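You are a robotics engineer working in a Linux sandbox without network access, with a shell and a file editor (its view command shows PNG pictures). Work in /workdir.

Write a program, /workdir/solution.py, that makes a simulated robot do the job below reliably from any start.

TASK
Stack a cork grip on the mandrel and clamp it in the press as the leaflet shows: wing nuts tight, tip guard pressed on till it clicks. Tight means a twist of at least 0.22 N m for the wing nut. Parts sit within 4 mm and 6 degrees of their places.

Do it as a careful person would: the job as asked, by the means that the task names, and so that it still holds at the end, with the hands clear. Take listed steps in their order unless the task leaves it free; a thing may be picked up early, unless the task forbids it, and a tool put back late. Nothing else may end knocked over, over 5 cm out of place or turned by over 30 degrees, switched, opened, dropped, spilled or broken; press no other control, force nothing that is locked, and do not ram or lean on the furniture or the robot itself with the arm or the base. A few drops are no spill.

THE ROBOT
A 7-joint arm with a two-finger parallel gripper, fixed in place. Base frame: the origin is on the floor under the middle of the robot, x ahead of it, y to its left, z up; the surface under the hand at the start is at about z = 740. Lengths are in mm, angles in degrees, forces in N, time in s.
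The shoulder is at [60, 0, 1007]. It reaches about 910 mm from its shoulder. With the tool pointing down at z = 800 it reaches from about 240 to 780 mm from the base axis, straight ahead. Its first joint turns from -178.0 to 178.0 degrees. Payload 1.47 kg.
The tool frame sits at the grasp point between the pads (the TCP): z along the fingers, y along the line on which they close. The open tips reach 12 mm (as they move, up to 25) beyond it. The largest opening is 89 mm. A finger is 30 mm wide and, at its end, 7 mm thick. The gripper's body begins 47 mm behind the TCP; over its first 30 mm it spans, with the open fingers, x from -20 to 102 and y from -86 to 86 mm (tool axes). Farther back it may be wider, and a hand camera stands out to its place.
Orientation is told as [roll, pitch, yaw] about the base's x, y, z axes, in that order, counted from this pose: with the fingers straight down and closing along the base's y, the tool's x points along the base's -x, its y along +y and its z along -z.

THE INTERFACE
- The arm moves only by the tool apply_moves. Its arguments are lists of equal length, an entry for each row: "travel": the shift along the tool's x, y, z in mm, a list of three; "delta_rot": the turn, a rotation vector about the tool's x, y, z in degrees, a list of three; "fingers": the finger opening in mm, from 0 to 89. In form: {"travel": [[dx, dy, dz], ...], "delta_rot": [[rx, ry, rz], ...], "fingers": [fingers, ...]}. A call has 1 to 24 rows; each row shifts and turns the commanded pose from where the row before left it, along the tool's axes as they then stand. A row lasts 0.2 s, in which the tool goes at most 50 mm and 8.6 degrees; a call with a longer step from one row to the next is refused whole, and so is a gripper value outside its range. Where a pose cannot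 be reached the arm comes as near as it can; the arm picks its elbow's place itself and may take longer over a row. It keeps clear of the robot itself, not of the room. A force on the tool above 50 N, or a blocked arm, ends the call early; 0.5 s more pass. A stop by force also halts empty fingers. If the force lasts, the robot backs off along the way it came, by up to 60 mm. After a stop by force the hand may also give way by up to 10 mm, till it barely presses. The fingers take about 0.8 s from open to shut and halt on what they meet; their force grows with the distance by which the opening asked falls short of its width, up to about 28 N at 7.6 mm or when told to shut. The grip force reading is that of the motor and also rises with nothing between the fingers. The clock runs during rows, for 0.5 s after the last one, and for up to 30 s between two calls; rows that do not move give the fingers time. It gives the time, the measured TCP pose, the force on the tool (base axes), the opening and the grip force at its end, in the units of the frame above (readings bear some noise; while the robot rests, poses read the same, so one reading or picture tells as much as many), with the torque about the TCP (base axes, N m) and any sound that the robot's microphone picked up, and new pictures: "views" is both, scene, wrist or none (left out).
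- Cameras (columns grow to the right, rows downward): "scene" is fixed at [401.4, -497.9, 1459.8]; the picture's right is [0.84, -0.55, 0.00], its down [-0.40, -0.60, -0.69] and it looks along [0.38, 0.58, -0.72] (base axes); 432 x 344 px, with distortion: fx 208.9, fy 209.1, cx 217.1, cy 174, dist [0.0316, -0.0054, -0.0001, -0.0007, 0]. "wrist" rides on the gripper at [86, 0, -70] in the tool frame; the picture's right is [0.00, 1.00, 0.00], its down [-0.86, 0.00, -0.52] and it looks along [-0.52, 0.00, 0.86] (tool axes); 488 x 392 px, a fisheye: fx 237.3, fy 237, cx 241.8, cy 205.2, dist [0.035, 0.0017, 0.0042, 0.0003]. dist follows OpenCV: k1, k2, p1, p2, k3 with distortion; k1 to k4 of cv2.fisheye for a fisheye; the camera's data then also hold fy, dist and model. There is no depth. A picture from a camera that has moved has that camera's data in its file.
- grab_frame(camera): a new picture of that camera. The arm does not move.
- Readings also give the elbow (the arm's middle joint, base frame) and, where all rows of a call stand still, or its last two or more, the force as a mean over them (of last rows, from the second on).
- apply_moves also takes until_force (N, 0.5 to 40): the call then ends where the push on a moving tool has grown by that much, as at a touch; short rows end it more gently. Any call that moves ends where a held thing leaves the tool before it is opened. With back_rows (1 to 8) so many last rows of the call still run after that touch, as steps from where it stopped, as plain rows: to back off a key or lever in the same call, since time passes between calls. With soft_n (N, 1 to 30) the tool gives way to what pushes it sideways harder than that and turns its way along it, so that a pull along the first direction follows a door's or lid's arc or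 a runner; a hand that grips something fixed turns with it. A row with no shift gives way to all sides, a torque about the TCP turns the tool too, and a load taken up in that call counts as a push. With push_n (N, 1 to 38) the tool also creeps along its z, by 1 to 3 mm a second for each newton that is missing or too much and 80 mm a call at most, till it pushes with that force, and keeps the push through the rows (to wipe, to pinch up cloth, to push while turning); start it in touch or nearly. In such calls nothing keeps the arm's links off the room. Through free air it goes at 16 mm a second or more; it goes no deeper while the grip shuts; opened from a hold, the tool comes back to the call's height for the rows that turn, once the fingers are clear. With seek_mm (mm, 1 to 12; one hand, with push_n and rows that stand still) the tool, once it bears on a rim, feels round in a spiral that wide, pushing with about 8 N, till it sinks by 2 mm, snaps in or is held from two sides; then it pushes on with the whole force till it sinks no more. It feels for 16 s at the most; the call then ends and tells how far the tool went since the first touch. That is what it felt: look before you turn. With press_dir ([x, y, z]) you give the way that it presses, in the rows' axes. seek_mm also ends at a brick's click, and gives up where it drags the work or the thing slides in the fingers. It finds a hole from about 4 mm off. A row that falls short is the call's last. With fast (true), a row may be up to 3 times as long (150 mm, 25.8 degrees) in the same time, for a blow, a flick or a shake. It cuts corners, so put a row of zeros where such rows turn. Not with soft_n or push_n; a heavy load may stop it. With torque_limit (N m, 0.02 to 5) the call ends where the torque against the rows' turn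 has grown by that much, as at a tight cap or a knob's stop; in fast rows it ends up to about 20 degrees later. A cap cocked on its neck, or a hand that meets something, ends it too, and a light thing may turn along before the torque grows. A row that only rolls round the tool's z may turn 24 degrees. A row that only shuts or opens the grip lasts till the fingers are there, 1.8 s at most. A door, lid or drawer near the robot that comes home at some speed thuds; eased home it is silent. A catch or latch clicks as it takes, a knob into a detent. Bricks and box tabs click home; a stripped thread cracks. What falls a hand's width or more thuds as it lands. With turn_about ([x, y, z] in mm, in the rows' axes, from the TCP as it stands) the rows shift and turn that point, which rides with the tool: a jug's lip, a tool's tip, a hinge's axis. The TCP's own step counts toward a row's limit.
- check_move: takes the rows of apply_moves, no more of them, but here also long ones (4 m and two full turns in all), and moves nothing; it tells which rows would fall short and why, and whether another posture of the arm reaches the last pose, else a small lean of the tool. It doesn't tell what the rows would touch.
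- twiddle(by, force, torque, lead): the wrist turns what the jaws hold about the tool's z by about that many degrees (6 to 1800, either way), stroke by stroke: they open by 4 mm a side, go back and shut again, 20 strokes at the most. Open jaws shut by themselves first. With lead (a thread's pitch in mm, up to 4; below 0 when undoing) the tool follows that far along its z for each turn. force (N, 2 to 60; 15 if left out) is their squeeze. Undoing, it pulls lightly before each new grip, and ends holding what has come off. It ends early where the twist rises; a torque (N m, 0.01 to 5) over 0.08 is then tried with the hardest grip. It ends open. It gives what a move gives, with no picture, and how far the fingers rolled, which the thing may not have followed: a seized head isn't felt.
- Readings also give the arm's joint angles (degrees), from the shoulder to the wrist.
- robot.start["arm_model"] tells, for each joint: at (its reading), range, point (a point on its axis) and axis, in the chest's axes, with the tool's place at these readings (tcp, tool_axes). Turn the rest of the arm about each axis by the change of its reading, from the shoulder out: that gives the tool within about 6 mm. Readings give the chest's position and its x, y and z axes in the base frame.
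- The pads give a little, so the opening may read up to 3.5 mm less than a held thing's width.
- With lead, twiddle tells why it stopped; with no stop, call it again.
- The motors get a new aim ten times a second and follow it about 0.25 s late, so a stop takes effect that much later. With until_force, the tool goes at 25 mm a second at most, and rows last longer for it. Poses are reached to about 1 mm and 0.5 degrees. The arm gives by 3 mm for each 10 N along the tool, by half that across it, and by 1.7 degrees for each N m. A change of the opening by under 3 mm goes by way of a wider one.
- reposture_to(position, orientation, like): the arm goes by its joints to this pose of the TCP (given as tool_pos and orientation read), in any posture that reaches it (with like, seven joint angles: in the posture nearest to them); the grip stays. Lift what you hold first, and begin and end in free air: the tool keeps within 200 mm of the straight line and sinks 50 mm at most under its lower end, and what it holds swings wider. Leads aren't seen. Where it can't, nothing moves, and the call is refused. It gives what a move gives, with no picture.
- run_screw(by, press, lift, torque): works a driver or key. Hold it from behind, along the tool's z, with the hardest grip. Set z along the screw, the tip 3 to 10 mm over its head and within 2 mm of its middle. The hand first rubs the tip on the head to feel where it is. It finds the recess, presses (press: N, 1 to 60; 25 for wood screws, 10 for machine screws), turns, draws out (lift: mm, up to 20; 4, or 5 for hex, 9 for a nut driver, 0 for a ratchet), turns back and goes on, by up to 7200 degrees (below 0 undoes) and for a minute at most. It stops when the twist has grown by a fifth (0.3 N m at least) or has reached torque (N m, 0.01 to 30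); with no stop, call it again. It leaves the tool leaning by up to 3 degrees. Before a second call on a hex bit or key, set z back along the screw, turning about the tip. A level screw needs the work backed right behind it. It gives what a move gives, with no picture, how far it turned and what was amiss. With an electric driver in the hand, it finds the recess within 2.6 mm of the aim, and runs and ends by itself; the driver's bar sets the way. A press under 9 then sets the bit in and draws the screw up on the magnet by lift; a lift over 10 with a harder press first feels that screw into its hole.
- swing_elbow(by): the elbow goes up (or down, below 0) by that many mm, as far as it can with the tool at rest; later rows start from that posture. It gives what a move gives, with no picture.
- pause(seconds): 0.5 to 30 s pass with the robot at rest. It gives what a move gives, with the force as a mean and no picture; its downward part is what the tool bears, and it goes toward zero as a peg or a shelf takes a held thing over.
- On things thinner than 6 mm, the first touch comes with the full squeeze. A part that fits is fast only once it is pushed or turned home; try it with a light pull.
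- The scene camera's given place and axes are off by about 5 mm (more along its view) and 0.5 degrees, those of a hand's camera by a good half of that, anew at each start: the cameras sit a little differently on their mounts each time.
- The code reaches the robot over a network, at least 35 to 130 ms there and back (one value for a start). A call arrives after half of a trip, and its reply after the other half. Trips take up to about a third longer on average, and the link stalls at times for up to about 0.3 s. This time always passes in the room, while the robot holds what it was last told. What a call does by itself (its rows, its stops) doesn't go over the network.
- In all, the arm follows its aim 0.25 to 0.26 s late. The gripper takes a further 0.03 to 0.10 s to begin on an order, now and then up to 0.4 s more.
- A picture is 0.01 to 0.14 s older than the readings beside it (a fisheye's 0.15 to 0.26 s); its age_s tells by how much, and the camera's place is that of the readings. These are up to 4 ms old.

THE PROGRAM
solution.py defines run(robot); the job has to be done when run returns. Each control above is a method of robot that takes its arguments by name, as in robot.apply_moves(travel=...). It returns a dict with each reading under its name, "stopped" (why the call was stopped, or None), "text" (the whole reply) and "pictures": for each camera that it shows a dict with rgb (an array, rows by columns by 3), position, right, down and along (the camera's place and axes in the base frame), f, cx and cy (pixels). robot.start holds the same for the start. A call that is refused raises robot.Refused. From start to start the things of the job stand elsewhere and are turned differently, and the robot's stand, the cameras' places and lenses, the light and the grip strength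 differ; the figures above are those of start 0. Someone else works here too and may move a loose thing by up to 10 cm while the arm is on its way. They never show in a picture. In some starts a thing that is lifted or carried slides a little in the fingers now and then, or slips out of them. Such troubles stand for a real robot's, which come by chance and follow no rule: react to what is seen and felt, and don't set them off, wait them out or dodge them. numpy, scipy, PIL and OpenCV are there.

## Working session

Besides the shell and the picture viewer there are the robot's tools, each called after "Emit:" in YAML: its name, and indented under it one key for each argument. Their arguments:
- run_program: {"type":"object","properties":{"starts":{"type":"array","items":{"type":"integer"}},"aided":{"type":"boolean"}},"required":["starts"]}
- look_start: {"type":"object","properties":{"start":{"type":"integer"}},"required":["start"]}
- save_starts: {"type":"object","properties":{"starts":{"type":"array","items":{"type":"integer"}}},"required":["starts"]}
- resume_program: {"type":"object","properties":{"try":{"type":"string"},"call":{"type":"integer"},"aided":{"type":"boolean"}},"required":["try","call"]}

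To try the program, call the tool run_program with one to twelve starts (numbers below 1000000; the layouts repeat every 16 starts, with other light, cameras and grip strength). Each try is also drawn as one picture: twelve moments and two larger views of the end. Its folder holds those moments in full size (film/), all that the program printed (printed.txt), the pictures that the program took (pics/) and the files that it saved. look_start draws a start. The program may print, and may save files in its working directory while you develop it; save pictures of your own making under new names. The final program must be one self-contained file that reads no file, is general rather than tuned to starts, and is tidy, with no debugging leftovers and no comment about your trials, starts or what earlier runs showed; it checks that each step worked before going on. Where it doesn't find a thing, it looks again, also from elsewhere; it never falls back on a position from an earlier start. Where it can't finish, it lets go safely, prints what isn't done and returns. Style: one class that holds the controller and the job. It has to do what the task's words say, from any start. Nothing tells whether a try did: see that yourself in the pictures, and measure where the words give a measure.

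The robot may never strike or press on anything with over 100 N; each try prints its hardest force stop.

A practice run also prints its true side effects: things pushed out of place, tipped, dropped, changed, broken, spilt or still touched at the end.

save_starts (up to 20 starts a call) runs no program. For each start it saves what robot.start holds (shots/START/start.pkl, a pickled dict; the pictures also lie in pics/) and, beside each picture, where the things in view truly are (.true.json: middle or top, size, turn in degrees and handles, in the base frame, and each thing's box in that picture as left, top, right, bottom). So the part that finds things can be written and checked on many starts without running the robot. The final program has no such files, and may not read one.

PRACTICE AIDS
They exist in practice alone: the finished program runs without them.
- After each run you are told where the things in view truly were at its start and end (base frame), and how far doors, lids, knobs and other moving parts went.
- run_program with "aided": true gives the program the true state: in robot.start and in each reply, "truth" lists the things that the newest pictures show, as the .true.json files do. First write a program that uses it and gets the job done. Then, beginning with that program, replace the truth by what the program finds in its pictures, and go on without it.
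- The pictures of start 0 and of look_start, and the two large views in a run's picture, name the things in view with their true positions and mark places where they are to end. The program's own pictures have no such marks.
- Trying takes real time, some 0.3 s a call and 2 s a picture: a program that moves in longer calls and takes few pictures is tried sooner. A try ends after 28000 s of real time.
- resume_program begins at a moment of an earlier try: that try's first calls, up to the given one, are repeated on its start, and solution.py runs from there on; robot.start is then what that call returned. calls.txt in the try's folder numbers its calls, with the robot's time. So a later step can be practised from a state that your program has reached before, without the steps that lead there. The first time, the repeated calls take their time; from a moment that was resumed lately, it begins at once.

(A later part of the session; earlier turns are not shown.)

```bash
cd /workdir && wc -l src/* && cat src/a_head.py src/b_vision.py
```

```text
  142 src/a_head.py
  428 src/b_vision.py
  188 src/c_plan.py
  670 src/d_job.py
   77 src/e_debug.py
 1505 total
"""Stack a cork grip on its mandrel, clamp it in the press and cap the tip.

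Lengths are in mm, angles in degrees. A hand pose is [x, y, z, heading, tilt, roll]:
the camera side of the hand faces the heading, and a positive tilt swings the
fingertips towards it. A part's pose is the middle of its foot and a rotation.
"""
from types import SimpleNamespace as Record

import cv2
import numpy as np
from scipy import ndimage
from scipy.optimize import least_squares
from scipy.spatial import KDTree
from scipy.spatial.transform import Rotation

# The parts, and the order of the rings on the leaflet from the bottom up.
TABLE = 740.0
STACK = ["black", "red", "plain", "plain", "long", "green", "long", "plain", "red", "black"]
ORDER = ["mandrel", *STACK, "bar", "nut", "nut", "guard"]
HEIGHT = dict(black=12.7, red=12.7, green=12.7, plain=12.7, long=25.4, bar=15.0, nut=20.0, guard=18.0)
WIDTH = dict.fromkeys(STACK, 31.5) | dict(bar=40.0, nut=16.0, guard=16.0, mandrel=6.0)
BASE_TOP = TABLE + 25.0
POST_TOP = TABLE + 201.5
POST_SPACING = 60.0
HOLDER_HEIGHT = 30.0
MANDREL_LENGTH = 212.0
MANDREL_TOP = TABLE + 215.0
HUB_HEIGHT = 10.0
WING = [(7, 3), (13.5, 5), (19.5, 13.5), (19, 18.5), (14.5, 20), (9.5, 15), (6.5, 10)]
PITCH = 1.25
TIGHT = 0.36  # N m, with a margin over the 0.22 asked

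# Each round part as a cylinder (radius, length, radius of a bore right through), and the angles at which it can lie.
BODY = {kind: (15.6, HEIGHT[kind], 3.3) for kind in STACK}
BODY |= dict(nut=(7.8, HUB_HEIGHT, 4.2), guard=(7.8, HEIGHT["guard"], 0), mandrel=(3.0, MANDREL_LENGTH, 0))
RESTS = dict.fromkeys(BODY, (90,)) | dict(nut=(90, 120))

# Log colours against the mat: lightness, red over green, green over blue.
COLOUR = dict(black=(-0.5, 0.2, 0.21), red=(-0.2, 1.03, 0.32), green=(-0.12, -0.35, 0.63),
              plain=(0.5, 0.27, 0.48))
# What a blob of each kind may really be, and how much a good fit of that shape counts.
LOOK_ALIKE = dict(plain=dict(plain=1.0, long=1.0), nut=dict(nut=1.0, guard=0.79), guard=dict(nut=1.0, guard=0.88))

# The robot.
SHOULDER = np.array([60.0, 0.0, 1007.0])
UPPER_ARM, FOREARM = 297.6, 351.2
CAMERA_AT = np.array([86.15, 0.0, -69.65])
CAMERA_AXES = Rotation.from_euler("xyz", [0.06, 31.13, -89.97], degrees=True).as_matrix()
READY = np.array([600.0, 0.0, TABLE + 360, 0.0, 0.0, 0.0])
READY_JOINTS = [0, 14, 0, 78, 0, 88, 0]
TRAVEL_Z = TABLE + 270.0
LOOK_HEIGHT = 70.0

# The overhead map of the bench.
CELL = 2.0
GRID = np.dstack(np.meshgrid(np.arange(190, 1010, CELL), np.arange(-660, 660, CELL), indexing="ij"))
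UP = np.array([0.0, 0.0, 1.0])


# ---------------------------------------------------------------- geometry

def norm(v):
    return np.linalg.norm(v, axis=-1)


def wrap(angle, period=360.0):
    return (angle + period / 2) % period - period / 2


def turn(vector):
    return Rotation.from_rotvec(vector, degrees=True).as_matrix()


def level(angle):
    """The level unit vector at this angle."""
    angle = np.radians(angle)
    return np.stack([np.cos(angle), np.sin(angle), 0 * angle], -1)


def bearing(v):
    return np.degrees(np.arctan2(v[..., 1], v[..., 0]))


def tipped(part):
    """How far a part leans from upright."""
    return round(np.degrees(np.arccos(np.clip(part.axes[2, 2], -1, 1))), 1)


def on_mat(point):
    return np.r_[point[:2], TABLE]


def middle_of(part):
    return part.place + BODY[part.kind][1] / 2 * part.axes[:, 2]


def lying(kind, point, azimuth, angle):
    """The pose of a part that rests over this point, its top leaning by the angle towards the azimuth."""
    radius, length, _ = BODY[kind]
    axes = turn(azimuth * UP) @ turn([0, angle, 0]) @ turn(90 * UP)
    height = radius * np.sin(np.radians(angle)) + length / 2 * abs(axes[2, 2])
    return point + height * UP - length / 2 * axes[:, 2], axes


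def turn_over(part):
    part.place, part.axes = 2 * middle_of(part) - part.place, part.axes * [-1, 1, -1]


def hand_axes(pose):
    angles = np.asarray(pose, float)[..., 3:] * [1, -1, 1]
    return Rotation.from_euler("ZYX", angles, degrees=True).as_matrix() * [1, -1, -1]


def hand_angles(axes, heading):
    """Heading, tilt and roll of these tool axes, the heading counted near the given one."""
    angles = Rotation.from_matrix(axes * [1, -1, -1]).as_euler("ZYX", degrees=True) * [1, -1, 1]
    angles[0] = heading + wrap(angles[0] - heading)
    return angles


def fingertip(gap):
    """How far the fingertips stand beyond the TCP at this opening."""
    return np.sqrt(55 ** 2 - (gap / 2 - 8.2) ** 2) - 30


def hand_boxes(gap):
    """The hand as boxes in tool axes (low and high corner): four of the body, then the fingers."""
    half, tip = gap / 2, fingertip(gap)
    boxes = [[(-31, -51, -160), (31, 51, -47)], [(-55, -17, -122), (-30, 17, -82)],
             [(72, -22, -100), (105, 22, -65)], [(30, -16, -150), (90, 16, -90)]]
    for x, inner, outer, back, front in [(15, half, half + 7.5, tip - 14, tip),
                                         (15, half, half + 15, tip - 42, tip - 14),
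                                         (16, half + 5, half + 27, tip - 55, tip - 33),
                                         (16, half + 12, min(86, half + 46), -75, tip - 50)]:
        boxes += [[(-x, inner, back), (x, outer, front)], [(-x, -outer, back), (x, -inner, front)]]
    return np.array(boxes, float)


def lattice(low, high, counts):
    sides = [np.linspace(*side) for side in zip(low, high, counts)]
    return np.stack(np.meshgrid(*sides, indexing="ij"), -1).reshape(-1, len(sides))


# ---------------------------------------------------------------- camera

def make_view(reply, mount):
    """The wrist picture of a reply, with the tool's pose and the pixels that the hand leaves free."""
    data = reply["pictures"]["wrist"]
    rgb = data["rgb"].astype(np.float32)
    view = Record(rgb=rgb, log=np.log(cv2.GaussianBlur(rgb, (0, 0), 0.6) + 8),
                  focal=np.array([data["f"], data["fy"]]), centre=np.array([data["cx"], data["cy"]]),
                  lens=np.array(data["dist"]), tcp=np.array(reply["tool_pos"], float),
                  tool=np.array([data["right"], data["down"], data["along"]]).T @ CAMERA_AXES)
    set_mount(view, mount)
    rows, columns = np.indices(rgb.shape[:2])
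    hidden = ((rows >= 335) | (np.hypot(columns - data["cx"], rows - data["cy"]) > 255)).astype(np.uint8)
    hidden[0] = hidden[:, 0] = hidden[:, -1] = 1
    for low, high in hand_boxes(reply["finger_gap"])[4:]:
        corners = project(view, view.tcp + lattice(low, high, (5, 5, 5)) @ view.tool.T)
        cv2.fillConvexPoly(hidden, cv2.convexHull(corners.astype(np.int32)), 1)
    view.free = 1 - cv2.dilate(hidden, np.ones((5, 5), np.uint8))
    return view


def set_mount(view, mount):
    """Place the camera, given how it is shifted and turned on its mount."""
    view.eye = view.tcp + view.tool @ (CAMERA_AT + mount[:3])
    view.axes = turn(mount[3:6]) @ CAMERA_AXES @ view.tool.T


def project(view, points):
    local = (points - view.eye) @ view.axes.T
    radius = np.maximum(np.hypot(local[..., 0], local[..., 1]), 1e-9)
    angle = np.arctan2(radius, local[..., 2])
    bent = angle * (1 + angle ** 2 * np.polyval(view.lens[::-1], angle ** 2))
    return local[..., :2] * (bent / radius)[..., None] * view.focal + view.centre


def sample(image, pixels, mode=cv2.INTER_LINEAR):
    table = pixels.reshape(-1, pixels.shape[-2], 2).astype(np.float32)
    values = cv2.remap(image, table, None, mode, borderMode=cv2.BORDER_REPLICATE)
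    return values.reshape(pixels.shape[:-1] + image.shape[2:])


def in_sight(view, points):
    return sample(view.free, project(view, points), cv2.INTER_NEAREST) > 0


def dark_spot(view, point, radius, search):
    """The pixel of a hole of this radius within `search` pixels of where the point shows, or None."""
    size = radius * view.focal[0] / norm(point - view.eye)
    corner = np.round(project(view, point)).astype(int) - 24
    if not in_sight(view, point + 14 * level(np.arange(0, 360, 45))).all():
        return None
    pixels = corner + np.indices((49, 49)).T
    patch = sample(view.rgb, pixels)[..., :2].max(-1)
    soft = cv2.GaussianBlur(patch, (0, 0), 0.4 * size)
    around = [ndimage.shift(soft, step[:2], order=1, mode="nearest")
              for step in (1.6 * size + 1) * level(np.arange(0, 360, 45))]
    depth = np.where(norm(pixels - corner - 24) <= search, np.min(around, 0) - soft, 0)
    spot = pixels.reshape(-1, 2)[depth.argmax()].astype(float)
    for _ in range(4):
        away = norm(pixels - spot)
        rim, floor = np.median(patch[(away > size + 1.5) & (away < size + 3)]), patch[away < size + 0.5].min()
        if floor > 0.7 * rim or depth.max() < 0.15 * rim:
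            return None
        weight = np.clip((rim - patch) / (rim - floor) - 0.25, 0, 0.5) * (away < size + 2)
        spot = np.tensordot(weight, pixels, 2) / weight.sum()
    return spot


def find_tip(view, point):
    """The bright end face of the mandrel at this point's height and near it, or None."""
    spots, around = point + lattice((-7, -7, 0), (7, 7, 0), (57, 57, 1)), level(np.arange(0, 360, 30))
    face, rim = (sample(view.log, project(view, spots[:, None] + radius * around), cv2.INTER_CUBIC)[..., 1:]
                 for radius in (0.8, 2.7))
    contrast = (face.mean(1) - np.sort(rim, 1)[:, 6:].mean(1)).max(1)
    if contrast.max() < 0.12:
        return None
    weight = (contrast - 0.7 * contrast.max()).clip(0) * (norm(spots - spots[contrast.argmax()]) < 2)
    return weight @ spots / weight.sum()


def find_foot(view, point, heading):
    """The held mandrel's foot near this point: where its dark stripe ends on the block below, or None."""
    spots = point + np.arange(-16, 16, 0.25)[:, None] * level(heading)
    stripe = spots[:, None] + [[-0.7], [0], [0.7]] * level(heading + 90)
    blue = sample(view.log[..., 2], project(view, stripe), cv2.INTER_CUBIC).mean(1)
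    rise = ndimage.gaussian_filter1d(blue, 4, order=1)
    return spots[rise.argmax()] - 2.2 * level(heading) if rise.max() > 0.008 else None


def calibrate(views, holes, heights):
    """Find the camera's offset on its mount from holes seen in several views.

    `heights` holds the heights at which each hole may lie. Returns the offset and the holes' places.
    """
    mount, points = np.zeros(6), np.array(holes, float)
    for search, height_error in ((11, 8.0), (4, 4.0), (2.5, 0.15)):
        seen = [[(k, dark_spot(view, point, 3.5, search)) for k, point in enumerate(points)
                 if view.eye[2] - point[2] > 0.72 * norm(view.eye - point)] for view in views]
        seen = [[(k, spot) for k, spot in spots if spot is not None] for spots in seen]
        prior = np.array(holes, float)
        if height_error < 8:
            prior[:, 2] = [min(options, key=lambda h: abs(h - z)) for options, z in zip(heights, points[:, 2])]

        def misfit(x):
            trial = x[6:].reshape(-1, 3)
            errors = [x[:3] / 30, x[3:6] / 3, ((trial - prior) * 0.2 / [8, 8, height_error]).ravel()]
            for view, spots in zip(views, seen):
                set_mount(view, x[:6])
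                pixels = project(view, trial)
                errors += [pixels[k] - spot for k, spot in spots]
            return np.concatenate(errors)

        best = least_squares(misfit, np.r_[mount, points.ravel()], loss="soft_l1", f_scale=0.3, max_nfev=30).x
        best = least_squares(misfit, best, loss="cauchy", f_scale=0.3, max_nfev=15).x
        misfit(best)
        mount, points = best[:6], best[6:].reshape(-1, 3)
    return mount, points


# ---------------------------------------------------------------- edge models
# An outline is an array of edge points, each followed by the edge's direction there.

def arc(radius, z, count, middle=0.0, half=180.0, at=(0, 0)):
    angles = middle + half * ((2 * np.arange(count) + 1) / count - 1)
    return np.hstack([radius * level(angles) + [*at, z], level(angles + 90)])


def line(start, end, count):
    start, way = np.array(start, float), np.subtract(end, start)
    return np.hstack([start + way * (np.arange(count)[:, None] + 0.5) / count, np.tile(way / norm(way), (count, 1))])


def flanks(eye, radius, low, high, count, at=(0, 0)):
    """The two lines along which an upright cylinder stands out, and the half angle between them."""
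    eye = eye - [*at, 0]
    half = np.degrees(np.arccos(min(1, radius / np.hypot(*eye[:2]))))
    feet = radius * level(bearing(eye) + np.array([-half, half])) + [*at, 0]
    return np.vstack([line(foot + low * UP, foot + high * UP, count) for foot in feet]), half


def block(eye, half_x, half_y, height, spacing):
    """The top edges of a block and the bottom edges that face the eye."""
    corners = np.array([[1, 1, 0], [-1, 1, 0], [-1, -1, 0], [1, -1, 0]]) * [half_x, half_y, 0]
    edges = []
    for a, b in zip(corners, np.roll(corners, -1, 0)):
        count = int(norm(a - b) / spacing)
        edges.append(line(a + height * UP, b + height * UP, count))
        if (eye - a) @ (a + b) > 0:
            edges.append(line(a, b, count // 2))
    return np.vstack(edges)


def all_round(kind, eye):
    """The edges of a round part that show from this eye, whichever way up it is."""
    radius, length, bore = BODY[kind]
    sides, half = flanks(eye, radius, 0, length, 1 + int(length / norm(eye) * np.hypot(*eye[:2]) / 2))
    edges = [sides] if half > 40 else []
    for z, rise in ((0, -eye[2]), (length, eye[2] - length)):
        if rise > 0.15 * norm(eye):
            edges += [arc(radius, z, int(3.1 * radius)), arc(bore, z, 20 if bore else 0)]
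        elif half > 40:
            edges.append(arc(radius, z, int(1.3 * radius), bearing(eye), half))
    if kind == "nut":
        for side in (-1, 1):
            corners = [(side * x, 1.6 * np.sign(eye[1]) * np.sign((x - 11) * side * -eye[0] + (13 - z) * eye[2]), z)
                       for x, z in WING]
            edges += [line(start, end, 3) for start, end in zip(corners, corners[1:])]
    return np.vstack(edges)


def outline(kind, eye):
    """The edges of an upright part that show from this eye, in the part's own axes."""
    facing = bearing(eye)
    if kind in STACK:
        edges = [all_round(kind, eye)]
    elif kind == "top":
        edges = [arc(15.5, 0, 10, facing + side, 35) for side in (-125, 125)] + [arc(3.3, 0, 14, facing, 60)]
    elif kind == "bar":
        edges = [block(eye, 82, 20, 15, 5), arc(3.65, 15, 20)]
        edges += [arc(4.65, 15, 20, at=(x, 0)) for x in (-POST_SPACING, POST_SPACING)]
    elif kind == "nut":
        edges = [arc(7.6, HUB_HEIGHT, 14, middle, 68) for middle in (90, -90)] + [arc(4.3, HUB_HEIGHT, 16)]
        if np.hypot(*eye[:2]) > 0.5 * eye[2]:
            edges += [arc(8, 0, 6, facing + side, 20) for side in (-42, 42)]
        for x in (-13, 13):
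            rim = arc(6.5, 0, 8, 90 - 2 * x, 65, (x, 13.5))[:, [0, 2, 1, 3, 5, 4]]
            edges += [rim + [0, y, 0, 0, 0, 0] for y in (-1.6, 1.6)]
            end = 6.5 * level(bearing(eye[::2] - [x, 13.5]) - np.sign(x) * 87)[[0, 2, 1]] + [x, 0, 13.5]
            edges.append(line(end - [0, 1.2, 0], end + [0, 1.2, 0], 8))
    elif kind == "guard":
        sides, half = flanks(eye, 7.8, 3, 14, 5)
        edges = [arc(6.6, 18, 16, facing + 180, 70), arc(6.6, 18, 6, facing, 60), sides,
                 arc(7, 0, 14, facing, 70)] if half > 70 else [arc(7.9, 14, 40)]
    elif kind == "press":
        edges = [block(eye, 85, 35, 25, 6), arc(3.3, 25, 24)]
        for x in (-POST_SPACING, POST_SPACING):
            edges += [arc(3.3, POST_TOP - TABLE, 16, at=(x, 0)), flanks(eye, 4, 90, 198, 14, (x, 0))[0]]
    else:
        edges = [block(eye, 20, 20, HOLDER_HEIGHT, 3)] + [line((x, -20, 4), (x, 20, 4), 5) for x in (-40, 40)]
    return np.vstack(edges)


def fit(views, kind, place, axes, span, frame=np.eye(3), held=False, model=outline):
    """Lay a part's edges on the pictures' edges.

    The search covers `span` (three shifts, three turns) either way along the frame's axes.
    Returns the place, the axes and the mean strength of the edges.
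    """
    span, parts, pivot = np.array(span, float), [], UP * (BODY[kind][1] / 2 if kind in BODY else 0)
    middle = place + axes @ pivot
    for view in views:
        edges = model(kind, (view.eye - place) @ axes)
        if not held:
            edges = edges[in_sight(view, place + edges[:, :3] @ axes.T)]
        if len(edges):
            points = place + edges[:, :3] @ axes.T
            along = project(view, points + 0.1 * edges[:, 3:] @ axes.T) - project(view, points)
            shade = view.log.mean(-1, keepdims=True)
            parts.append((view, 2 * view.log - 1.4 * shade, edges[:, :3] - pivot,
                          along[:, ::-1] * [-1, 1] / (norm(along)[:, None] + 1e-9)))
    if not parts:
        return place, axes, 0.0

    def strength(trials, step):
        turned = turn(trials[:, 3:] @ frame.T) @ axes
        steps = []
        for view, image, points, across in parts:
            pixels = project(view, points @ turned.transpose(0, 2, 1) + (middle + trials[:, :3] @ frame.T)[:, None])
            steps.append(norm(sample(image, pixels + step * across, cv2.INTER_CUBIC)
                              - sample(image, pixels - step * across, cv2.INTER_CUBIC)))
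        return np.sqrt(np.hstack(steps) + 0.02).mean(1)

    random = np.random.default_rng(0)
    trials = random.uniform(-1, 1, (900, 6)) * span
    for stage in range(8):
        scores = strength(trials, 1.6 if stage < 2 else 0.9)
        best = trials[np.argsort(-scores)[:20]]
        spread = 1.3 * np.cov(best.T) + np.diag((0.005 * span) ** 2)
        fresh = random.multivariate_normal(best[:8].mean(0), spread, 160)
        trials = np.vstack([best, np.clip(fresh, -1.2 * span, 1.2 * span)])
    x = best[:8].mean(0)
    axes = turn(frame @ x[3:]) @ axes
    return middle + frame @ x[:3] - axes @ pivot, axes, float(scores.max())


# ---------------------------------------------------------------- the overhead map

def covers(view, points):
    """Which of these points the view shows, and steeply enough."""
    return in_sight(view, points) & (view.eye[2] - points[..., 2] > 0.6 * norm(points - view.eye))


def overhead(view):
    """One view laid on the map: log colour against the mat, how unlike the mat it is, and what it covers."""
    points = np.dstack([GRID, np.full(GRID.shape[:2], TABLE + 10)])
    covered = covers(view, points)
    colour = sample(view.log, project(view, points))
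    colour -= np.median(colour[covered & (abs(GRID - [580, 0]) < [300, 500]).all(-1)], axis=0)
    light = colour.mean(-1)
    hue = norm(colour - light[..., None])
    mat = (covered & (hue < 0.12)).astype(np.float32)
    shade, weight = (cv2.blur(cv2.blur(layer, (25, 25)), (25, 25)) for layer in (light * mat, mat))
    light -= shade / (weight + 1e-3)
    tones = np.dstack([light, colour[..., 0] - colour[..., 1], colour[..., 1] - colour[..., 2]])
    return tones, np.maximum(hue / 0.2, abs(light) / 0.3), covered


def merge(views):
    """The colours and the occupied cells on which most of the views agree."""
    tones, odd, covered = map(np.array, zip(*map(overhead, views)))
    count = covered.sum(0)
    odd = np.take_along_axis(np.sort(np.where(covered, odd, 99), 0), ((count - 1).clip(0) // 3)[None], 0)[0]
    tones = np.sort(np.where(covered[..., None], tones, 99), 0)
    middle = [np.take_along_axis(tones, k.clip(0)[None, ..., None], 0)[0] for k in ((count - 1) // 2, count // 2)]
    return np.mean(middle, 0), (odd > 1) & (count > 0)


def footprint(centre, yaw, half_x, half_y, cells=GRID):
    local = (cells - centre[:2]) @ turn(yaw * UP)[:2, :2]
    return (abs(local) <= [half_x, half_y]).all(-1)


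def find_block(kind, mask, half_x, half_y, least=0.62):
    """The rectangle of this size that best fills the mask while standing free, or None."""
    reach = CELL * np.ceil((np.hypot(half_x, half_y) + 12) / CELL)
    cells = np.dstack(np.meshgrid(*[np.arange(-reach, reach + 1, CELL)] * 2, indexing="ij"))
    best, found = least, None
    for yaw in range(0, 180, 4 if half_y > 10 else 1):
        inside = footprint(np.zeros(2), yaw, half_x, half_y, cells)
        margin = footprint(np.zeros(2), yaw, half_x + 12, half_y + 12, cells) & ~inside
        score = cv2.filter2D(mask.astype(np.float32), -1, inside / inside.sum() - margin / margin.sum())
        if score.max() > best:
            best = score.max()
            found = Record(kind=kind, place=np.r_[GRID.reshape(-1, 2)[score.argmax()], TABLE], axes=turn(yaw * UP))
    return found


def find_discs(mask, radius):
    """The middles of the blobs at least this thick, thickest first; they are cleared from the mask."""
    found = []
    while True:
        depth = CELL * cv2.distanceTransform(mask.astype(np.uint8), cv2.DIST_L2, 5)
        peak = cv2.GaussianBlur(depth, (0, 0), 1.0).argmax()
        if depth.flat[peak] < radius:
            return found
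        found.append(GRID.reshape(-1, 2)[peak])
        mask &= norm(GRID - found[-1]) > (21 if radius > 10 else 25)


def ring_colour(tone):
    return min(COLOUR, key=lambda name: norm((tone - COLOUR[name]) * [0.6, 1, 1]))


def read_map(views, fixed):
    """The parts on the mat, roughly placed, and points on everything else that stands there.

    The press and the holder are looked for only if they are not yet among the `fixed` things.
    """
    tones, occupied = merge(views)
    labels, _ = ndimage.label(occupied)
    foreign = (np.bincount(labels.ravel())[labels] * CELL ** 2 > 30000) | (norm(GRID - SHOULDER[:2]) > 890)
    foreign = occupied & (foreign | (abs(GRID[..., 1]) > 630))
    gaps, _ = ndimage.label(~occupied)
    mask = (occupied | (np.bincount(gaps.ravel())[gaps] * CELL ** 2 < 120)) & ~foreign
    parts = []
    for kind, half_x, half_y, tint in (("press", 115, 36, tones[..., 1] < 0.45), ("bar", 83, 21, tones[..., 1] > 0.35),
                                       ("holder", 40, 22, tones[..., 1] < 0.5)):
        part = fixed.get(kind) or find_block(kind, mask & tint, half_x, half_y)
        if part:
            parts.append(part)
            mask &= ~footprint(part.place, bearing(part.axes[:, 0]), half_x + 5, half_y + 4)
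    for centre in find_discs(mask, 11.5):
        kind = ring_colour(np.median(tones[norm(GRID - centre) < 10], axis=0))
        parts.append(Record(kind=kind, place=np.r_[centre, TABLE], axes=np.eye(3)))
    small = mask.copy()
    for centre in find_discs(mask, 4.5):
        _, red, yellow = np.median(tones[occupied & (norm(GRID - centre) < 7)], axis=0)
        for _ in range(3):
            cells = GRID[small & (norm(GRID - centre) < 23)]
            centre = cells.mean(0)
        if yellow > 0.28:
            parts.append(Record(kind="guard" if red > 0.82 * yellow else "nut", place=np.r_[centre, TABLE],
                                axes=turn(bearing(np.linalg.eigh(np.cov(cells.T))[1][:, 1]) * UP)))
    # The leaflet leans back from its front edge; the other things are smaller.
    foreign = ndimage.binary_opening(foreign & (GRID[..., 0] > 400), iterations=2)
    rise = np.minimum(np.cumsum(foreign, 0) * CELL * 1.9, 275)
    return parts, np.dstack([GRID, TABLE + rise])[::4, ::4][foreign[::4, ::4]]


def holes_of(parts):
    """The holes in these parts' top faces, and the heights at which each may lie."""
    holes, heights = [], []
    for part in parts:
        tops = dict(plain=(12.7, 25.4), red=(12.7,), green=(12.7,), bar=(15.0,), press=(25.0,)).get(part.kind)
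        for x in (-POST_SPACING, 0, POST_SPACING) if part.kind == "bar" else (0,) if tops else ():
            holes.append(part.place + part.axes @ [x, 0, np.mean(tops)])
            heights.append(TABLE + np.array(tops))
    return holes, heights


def sharpen(part, views):
    """Fit a part of the map to the views that show it best, and tell it from the kind that looks like it there."""
    views = [view for view in views if in_sight(view, part.place + 18 * level(np.arange(0, 360, 60))).all()]
    views = sorted(views, key=lambda view: norm((view.eye - part.place)[:2]))[:6 if part.kind == "press" else 3]
    weights = LOOK_ALIKE.get(part.kind, {part.kind: 1.0})
    spins = dict(nut=20, bar=4, press=3, holder=6)
    fits = {kind: fit(views, kind, part.place, part.axes, [7, 7, 0, 0, 0, spins.get(kind, 0)]) for kind in weights}
    part.kind = max(fits, key=lambda kind: weights[kind] * fits[kind][2])
    part.place, part.axes, part.strength = fits[part.kind]


# ---------------------------------------------------------------- fallen parts

def find_rod(views, others):
    """The mandrel if it lies on the mat or across low things, else None: a thin bright line with an orange end."""
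    ridges = [cv2.morphologyEx(view.log[..., 0], cv2.MORPH_TOPHAT, np.ones((9, 9))) for view in views]
    thin = np.zeros(GRID.shape[:2], bool)
    for height in (3, 8, 14, 21, 29):
        points = np.dstack([GRID, np.full(GRID.shape[:2], TABLE + height)])
        covered = np.array([covers(view, points) for view in views])
        bright = np.array([sample(ridge, project(view, points)) > 0.12 for view, ridge in zip(views, ridges)])
        thin |= (bright & covered).sum(0) > np.maximum(0.66 * covered.sum(0), 1)
    rod = find_block("mandrel", thin & (KDTree(others[:, :2]).query(GRID)[0] > 15), MANDREL_LENGTH / 2, 2.2, 0.45)
    if not rod:
        return None
    views = sorted(views, key=lambda view: norm((view.eye - rod.place)[:2]))[:5]
    fits = [fit(views, "mandrel", *lying("mandrel", rod.place + height * UP, bearing(rod.axes[:, 0]), 90),
                [14, 2, 5, 0, 2 + height / 2.5, 1], rod.axes, model=all_round) for height in (2, 10, 18)]
    rod.place, rod.axes, rod.strength = max(fits, key=lambda found: found[2])
    ends = rod.place + np.array([5, MANDREL_LENGTH - 5])[:, None] * rod.axes[:, 2]
    foot, top = np.median([sample(view.log, project(view, ends)) @ [1, 0, -1] for view in views], axis=0)
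    if foot > top:
        turn_over(rod)
    hover = min(rod.place[2], rod.place[2] + MANDREL_LENGTH * rod.axes[2, 2]) - TABLE - 3
    rod.place[2] -= hover if hover < 4 else 0
    return rod if abs(top - foot) > 0.2 else None


def hollowness(views, centre, outward):
    """How much darker the middle of a guard's end face shows than its rim; middling if no view shows that face."""
    depths = []
    for view in views:
        if (view.eye - centre) @ outward > 0.15 * norm(view.eye - centre):
            across = np.cross(outward, view.eye - centre)
            points = centre + np.linspace(-2, 2, 9)[:, None, None] * outward
            points = points + np.array([-5.2, -1.2, 0, 1.2, 5.2])[:, None] * across / norm(across)
            red = sample(view.log[..., 0], project(view, points), cv2.INTER_CUBIC)
            depths.append((red[:, [0, 4]].min(1) - red[:, 1:4].mean(1)).max())
    return max(depths, default=0.15)


def find_posture(views, point, postures):
    """Which of these (kind, angle) postures the near views show over the point; returns the part."""
    found = []
    for kind, angle in postures:
        sweep = 180 * ((kind == "nut") + (angle > 0))
        for azimuth in range(0, sweep + (not sweep), 45):
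            place, axes, strength = fit(views, kind, *lying(kind, point, azimuth, angle),
                                        [7, 7, 0, 0, 0, 25 * (sweep > 0)], model=all_round)
            found.append(Record(kind=kind, place=place, axes=axes, strength=strength))
    part = max(found, key=lambda part: part.strength)
    if part.kind == "guard":
        foot, top = (hollowness(views, middle_of(part) + way * HEIGHT["guard"] / 2, way)
                     for way in (-part.axes[:, 2], part.axes[:, 2]))
        if top > foot:
            turn_over(part)
    return part
```

```bash
cd /workdir && cat src/c_plan.py && cat build.sh mkexp.sh exp/inject.py exp/short.py dev/lg.sh
```

```text
# ---------------------------------------------------------------- planning

def rod_points(radius, low, high, spacing=8.0):
    """Points on an upright cylinder."""
    around = radius * level(np.linspace(0, 360, int(4 + radius), endpoint=False))
    heights = np.linspace(high, low, 1 + int((high - low) / spacing))
    return (around + heights[:, None, None] * UP).reshape(-1, 3)


def surface(part):
    """Points on those faces of a part that the hand could run into."""
    if part.kind == "press":
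        points = [lattice((-85, -35, 25), (85, 35, 25), (25, 8, 1)), lattice((-115, -35, 7), (115, 35, 7), (32, 8, 1))]
        points += [rod_points(4, 25, POST_TOP - TABLE, 14) + [x, 0, 0] for x in (-POST_SPACING, POST_SPACING)]
    elif part.kind == "holder":
        points = [lattice((-20, -20, 15), (20, 20, HOLDER_HEIGHT), (7, 7, 2)), lattice((-40, -20, 7), (40, 20, 7), (12, 6, 1))]
    elif part.kind == "bar":
        points = [lattice((-82, -20, 5), (82, 20, 15), (24, 3, 2))]
    elif part.kind == "nut":
        points = [rod_points(8, 10, 10), lattice((-19.5, -1.7, 12), (19.5, 1.7, 19), (7, 2, 2))]
    elif part.kind == "mandrel":
        points = [rod_points(4, 20, MANDREL_LENGTH + 4, 16)]
    else:
        points = [rod_points(WIDTH[part.kind] / 2, 4, HEIGHT[part.kind])]
    return part.place + np.vstack(points) @ part.axes.T


def assembly(press, count):
    """Points on the press with the first `count` parts of the job in place."""
    points, height = [surface(press)], BASE_TOP
    for kind in ORDER[:count]:
        part = Record(kind=kind, place=np.r_[press.place[:2], TABLE if kind == "mandrel" else height], axes=press.axes)
        if kind == "nut":
            points += [part.place + press.axes[:, 0] * x + rod_points(19.5, 12, 22) for x in (-POST_SPACING, POST_SPACING)]
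        else:
            points.append(surface(part))
            height += HEIGHT.get(kind, 0)
    return np.vstack(points)


def wrist_and_elbow(poses):
    """Where the arm's wrist and the back end of its forearm are for these hand poses, elbow up."""
    along = hand_axes(poses)[..., 2]
    forearm = (poses[:, :3] - SHOULDER) * [1, 1, 0]
    for _ in range(3):
        across = forearm - along * (forearm * along).sum(-1, keepdims=True)
        wrist = poses[:, :3] - 246.8 * along - 76 * across / norm(across)[:, None]
        distance = norm(wrist - SHOULDER)[:, None]
        out = (wrist - SHOULDER) / distance
        over = UP - out * out[:, 2:]
        inner = np.clip((FOREARM ** 2 + distance ** 2 - UPPER_ARM ** 2) / (2 * FOREARM * distance), -1, 1)
        slope = np.arccos(inner) + np.arcsin(77.5 / FOREARM)
        forearm = out * np.cos(slope) - over / norm(over)[:, None] * np.sin(slope)
    return wrist, wrist - FOREARM * forearm


def overreach(poses):
    """By how much these poses are too far away for the arm."""
    return norm(wrist_and_elbow(poses)[0] - SHOULDER) - 638


def wrist_at_ease(poses):
    """Whether a steeply tilted hand leaves the wrist bent down or aside; bent up, it would hang low over the mat."""
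    wrist, elbow = wrist_and_elbow(poses)
    along, aside = hand_axes(poses)[..., 2], level(bearing(wrist - SHOULDER) + 90)
    down = np.cross(aside, wrist - elbow) / FOREARM
    return (abs(poses[:, 4]) <= 25) | ((along * down).sum(-1) + 0.7 * abs((along * aside).sum(-1)) > 0.15)


def clearance(poses, gap, points, load=None):
    """The room left around the fingers, hand and arm at each pose; 1 is ample, 0 is touching."""
    axes, boxes = hand_axes(poses), hand_boxes(gap)
    ample = [14] * 4 + [5] * 4 + [8] * 4
    if load is not None:
        boxes, ample = np.vstack([boxes, [load]]), ample + [8]
    wrist, elbow = wrist_and_elbow(poses)
    local = ((points - poses[:, None, :3]) @ axes).astype(np.float32)
    room = [norm(np.maximum(np.maximum(low - local, local - high), 0)).min(1) / want
            for (low, high), want in zip(boxes.astype(np.float32), ample)]
    tall = points[points[:, 2] > TABLE + 60]
    flange = poses[:, :3] - 180 * axes[..., 2]
    for start, end, radius in ((flange, flange - 85 * axes[..., 2], 42), (flange - 67 * axes[..., 2], wrist, 50),
                               (wrist, elbow, 51)):
        way, offsets = (end - start)[:, None], tall - start[:, None]
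        part = np.clip((offsets * way).sum(-1) / (way ** 2).sum(-1), 0, 1)
        room.append((norm(offsets - part[..., None] * way).min(1, initial=999) - radius) / 22)
    return np.min(room, 0)


def grasp_pose(part, angles, width, along):
    """The pose with these angles in which the fingertips reach down both sides of the part, that far along its axis."""
    point = part.place + along * part.axes[:, 2]
    if tipped(part):
        floor, depth = dict(mandrel=(-0.3, 4.5), nut=(0.8, 9), guard=(1.6, 7)).get(part.kind, (3, 12))
        point[2] = max(TABLE + floor, point[2] - depth)
    else:
        point[2] = part.place[2] + dict(guard=4.0, long=5.0).get(part.kind, 1.6)
    axes, tip = hand_axes(np.r_[0, 0, 0, angles]), fingertip(width)
    corners = lattice((-15, -width / 2 - 7.5, tip), (15, width / 2 + 7.5, tip), (2, 2, 1)) @ axes.T
    corner = np.sign(angles[1]) * max(0, 15 - 2 / max(np.tan(np.radians(abs(angles[1]))), 1e-3))
    return np.r_[(point - axes @ [-corner, 0, tip])[:2], point[2] - corners[:, 2].min(), angles]


def lifted(pose, height):
    return pose + np.r_[0, 0, height, 0, 0, 0]


def aloft(pose):
    """The pose at travelling height over this one, drawn in if the arm cannot reach it."""
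    pose = np.r_[pose[:2], max(TRAVEL_Z, pose[2]), pose[3:]]
    for _ in range(3):
        pose[:3] -= 1.1 * max(0, overreach(pose[None])[0]) * level(bearing(pose - np.r_[SHOULDER, 0, 0, 0]))
    return pose


def ways_to_grip(part):
    """Each way to close on a part: its cost, the hand's heading and roll, the width gripped, how far along the part's
    axis, and the changes of tilt that would then stand the part up."""
    yaw, azimuth, angle = bearing(part.axes[:, 0]), bearing(part.axes[:, 2]), tipped(part)
    all_ways = bearing(part.place) + np.arange(-150, 151, 10)
    if part.kind == "bar":
        return [(abs(roll) * 4, yaw + side, roll, 40, 0, [0])
                for side in (0, 180) for roll in (0, -5, 5, -10, 10, -14, 14)]
    if part.kind == "mandrel":
        return [(0.2 * abs(along - 110), azimuth + side, 0, 6, along, [-angle] if side and 100 < along < 140 else [])
                for side in (0, 180) for along in (25, 45, 65, 85, 105, 120, 135, 160, 185)]
    if part.kind == "nut" and angle:
        return ([(0, azimuth, 0, 39, 14, [angle]), (0, azimuth + 180, 0, 39, 14, [-angle])]
                + [(60, azimuth + side, 0, 20, 8, []) for side in (90, 270)])
    if part.kind == "nut":
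        return ([(abs(skew) * 0.6, yaw + side + skew, 0, 16, 0, [0]) for side in (0, 180) for skew in range(-24, 25, 8)]
                + [(25 + abs(skew), yaw + side + skew, 0, 39, 0, [0]) for side in (90, 270) for skew in range(-16, 17, 8)])
    width, length = WIDTH[part.kind], HEIGHT[part.kind]
    if angle != 90:
        return [(0, heading, 0, width, length / 2, [-90, 90] if angle else [0]) for heading in all_ways]
    return ([(0, azimuth + side, 0, width, length / 2, [90 - side] if part.kind == "guard" else [-90, 90])
             for side in (0, 180)] + [(0, azimuth + side, 0, length, length / 2, []) for side in (90, 270)])


def setting_down(kind, tilt, changes):
    """For a fallen part gripped at this tilt: a cost, and the tilt that stands it up (None if it can only be moved)."""
    low, high, slack = dict(mandrel=(-62, 0, 0), guard=(-35, 55, 20)).get(kind, (-35, 55, 36))
    options = [(100, None)]
    for change in changes:
        rest = np.clip(tilt + change, low, high)
        if abs(tilt + change - rest) <= slack:
            options.append((abs(tilt + change - rest) + 30 * (rest > 0), rest))
    return min(options, key=lambda option: option[0])


def grasp_choices(part):
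    """The ways to take a part, each with its cost."""
    outward, tilts = bearing(part.place), [-14, -7, 0, 6, 12, 17, 21, 25, 29, 33, 37, 41, 45]
    for cost, heading, roll, width, along, changes in ways_to_grip(part):
        swing = wrap(heading - outward)
        if abs(swing) > 155:
            continue
        for tilt in [-33, -26, -20, *tilts, 50, 55] if tipped(part) else tilts:
            extra, rest = setting_down(part.kind, tilt, changes) if tipped(part) else (0, tilt)
            pose = grasp_pose(part, np.array([outward + swing, tilt, roll]), width, along)
            for spare in (14, 8):
                yield Record(part=part, pose=pose, width=width, along=along, opening=width + spare, rest=rest,
                             cost=cost + extra + 0.04 * abs(swing) + 0.25 * abs(tilt) + 0.006 * tilt ** 2 + 14 - spare)


def plan_grasp(part, points):
    """The cheapest grasp of a part that the arm reaches and that keeps clear of the points, or None."""
    away = norm((points - part.place)[:, :2]) - (MANDREL_LENGTH if tipped(part) else 0)
    points = points[(away < 170) | (points[:, 2] > TABLE + 40) & (away < 520)]
    choices = sorted(grasp_choices(part), key=lambda grasp: grasp.cost)
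    poses = np.array([grasp.pose for grasp in choices])
    reached = np.maximum(overreach(poses), overreach(lifted(poses, LOOK_HEIGHT))) <= 0
    best = None
    for grasp in np.array(choices)[reached & (wrist_at_ease(poses) | (not tipped(part)))]:
        if best and grasp.cost >= best.cost:
            break
        pose, opening = grasp.pose, grasp.opening
        room = clearance(pose[None], opening, points)[0]
        if room > 0.2 and (not best or grasp.cost + 100 * (1 - min(room, 1)) < best.cost):
            path = np.linspace(lifted(pose, LOOK_HEIGHT), aloft(pose), 6)
            load = [(-85, -20, 0), (85, 20, 30)] if part.kind == "bar" else None
            room = min(room, clearance(np.array([lifted(pose, 12), lifted(pose, 30)]), opening, points).min(),
                       clearance(path, opening, points, load).min())
            grasp.cost += 100 * (1 - min(room, 1))
            if room > 0.2 and (not best or grasp.cost < best.cost):
                best = grasp
    return best
#!/bin/bash
cd /workdir; cat src/a_head.py src/b_vision.py src/c_plan.py src/d_job.py > solution.py
[ "$1" = final ] || cat src/e_debug.py >> solution.py
python3 -m py_compile solution.py && wc -l solution.py; rm -rf __pycache__
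#!/bin/bash
# mkexp.sh state.pkl [exp.py]
cd /workdir; ./build.sh
python3 - "$1" <<'P' >> solution.py
import sys
print("RESUME =", repr(open(sys.argv[1],'rb').read()))
P
[ -n "$2" ] && cat "$2" >> solution.py
python3 -m py_compile solution.py; rm -rf __pycache__

# ======== drop injection (development only)
DROP = []; RNG = [None]
_send2 = CorkGripJob.send
def send(self, rows, goal, **k):
    if RNG[0] is None: RNG[0] = np.random.default_rng(int(abs(self.robot.start['pictures']['scene']['position'][0] * 1000)))
    if self.held and self.held.kind in DROP and len(rows) >= 4 and norm((goal - self.aim)[:3]) > 110 and 'until_force' not in k and (norm((goal - self.aim)[:2]) > 60 or RNG[0].random() < 0.4):
        DROP.remove(self.held.kind); n = int(RNG[0].integers(1, max(2, min(len(rows), 20) - 2))); part = np.array(rows[:n + 3], float)
        self.read(self.robot.apply_moves(travel=part[:, :3].tolist(), delta_rot=part[:, 3:].tolist(), fingers=[0.] * n + [self.held.width + 20.] * (len(part) - n), views='none'))
        log('INJECTED DROP', self.held.kind, n, len(rows), self.pose)
        self.aim = self.pose
        return _send2(self, [np.zeros(6)], self.pose)
    return _send2(self, rows, goal, **k)
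CorkGripJob.send = send

# ======== shortened job for recovery tests (development only)
PROBE = False
ORDER[:] = ["mandrel", "long", "nut", "nut", "guard"]
CorkGripJob.clamp = lambda self: None
CorkGripJob.guard_sits = lambda self: 'snap' in self.heard
CorkGripJob.fetch_awkward_parts = lambda self: None
DROP += ["mandrel", "nut", "nut", "guard"]
#!/bin/bash
# lg.sh run [from] [to]  : high-level lines of a log
awk -v a=${2:-0} -v b=${3:-99999} '$1>=a && $1<=b' /workdir/runs/$1/log.txt | grep -E "^ *[0-9.]+ (>|<|!|INJ|  posture|  rod|  foot|  fit take|parts)" | grep -v "> let_go\|> straighten\|> part_sits\|> landing\|> nut_sits\|> put_down\|> survey" | sed 's/np.float64//g; s/array//g; s/ real [0-9]*//; s/  */ /g' | cut -c1-${W:-200}
```

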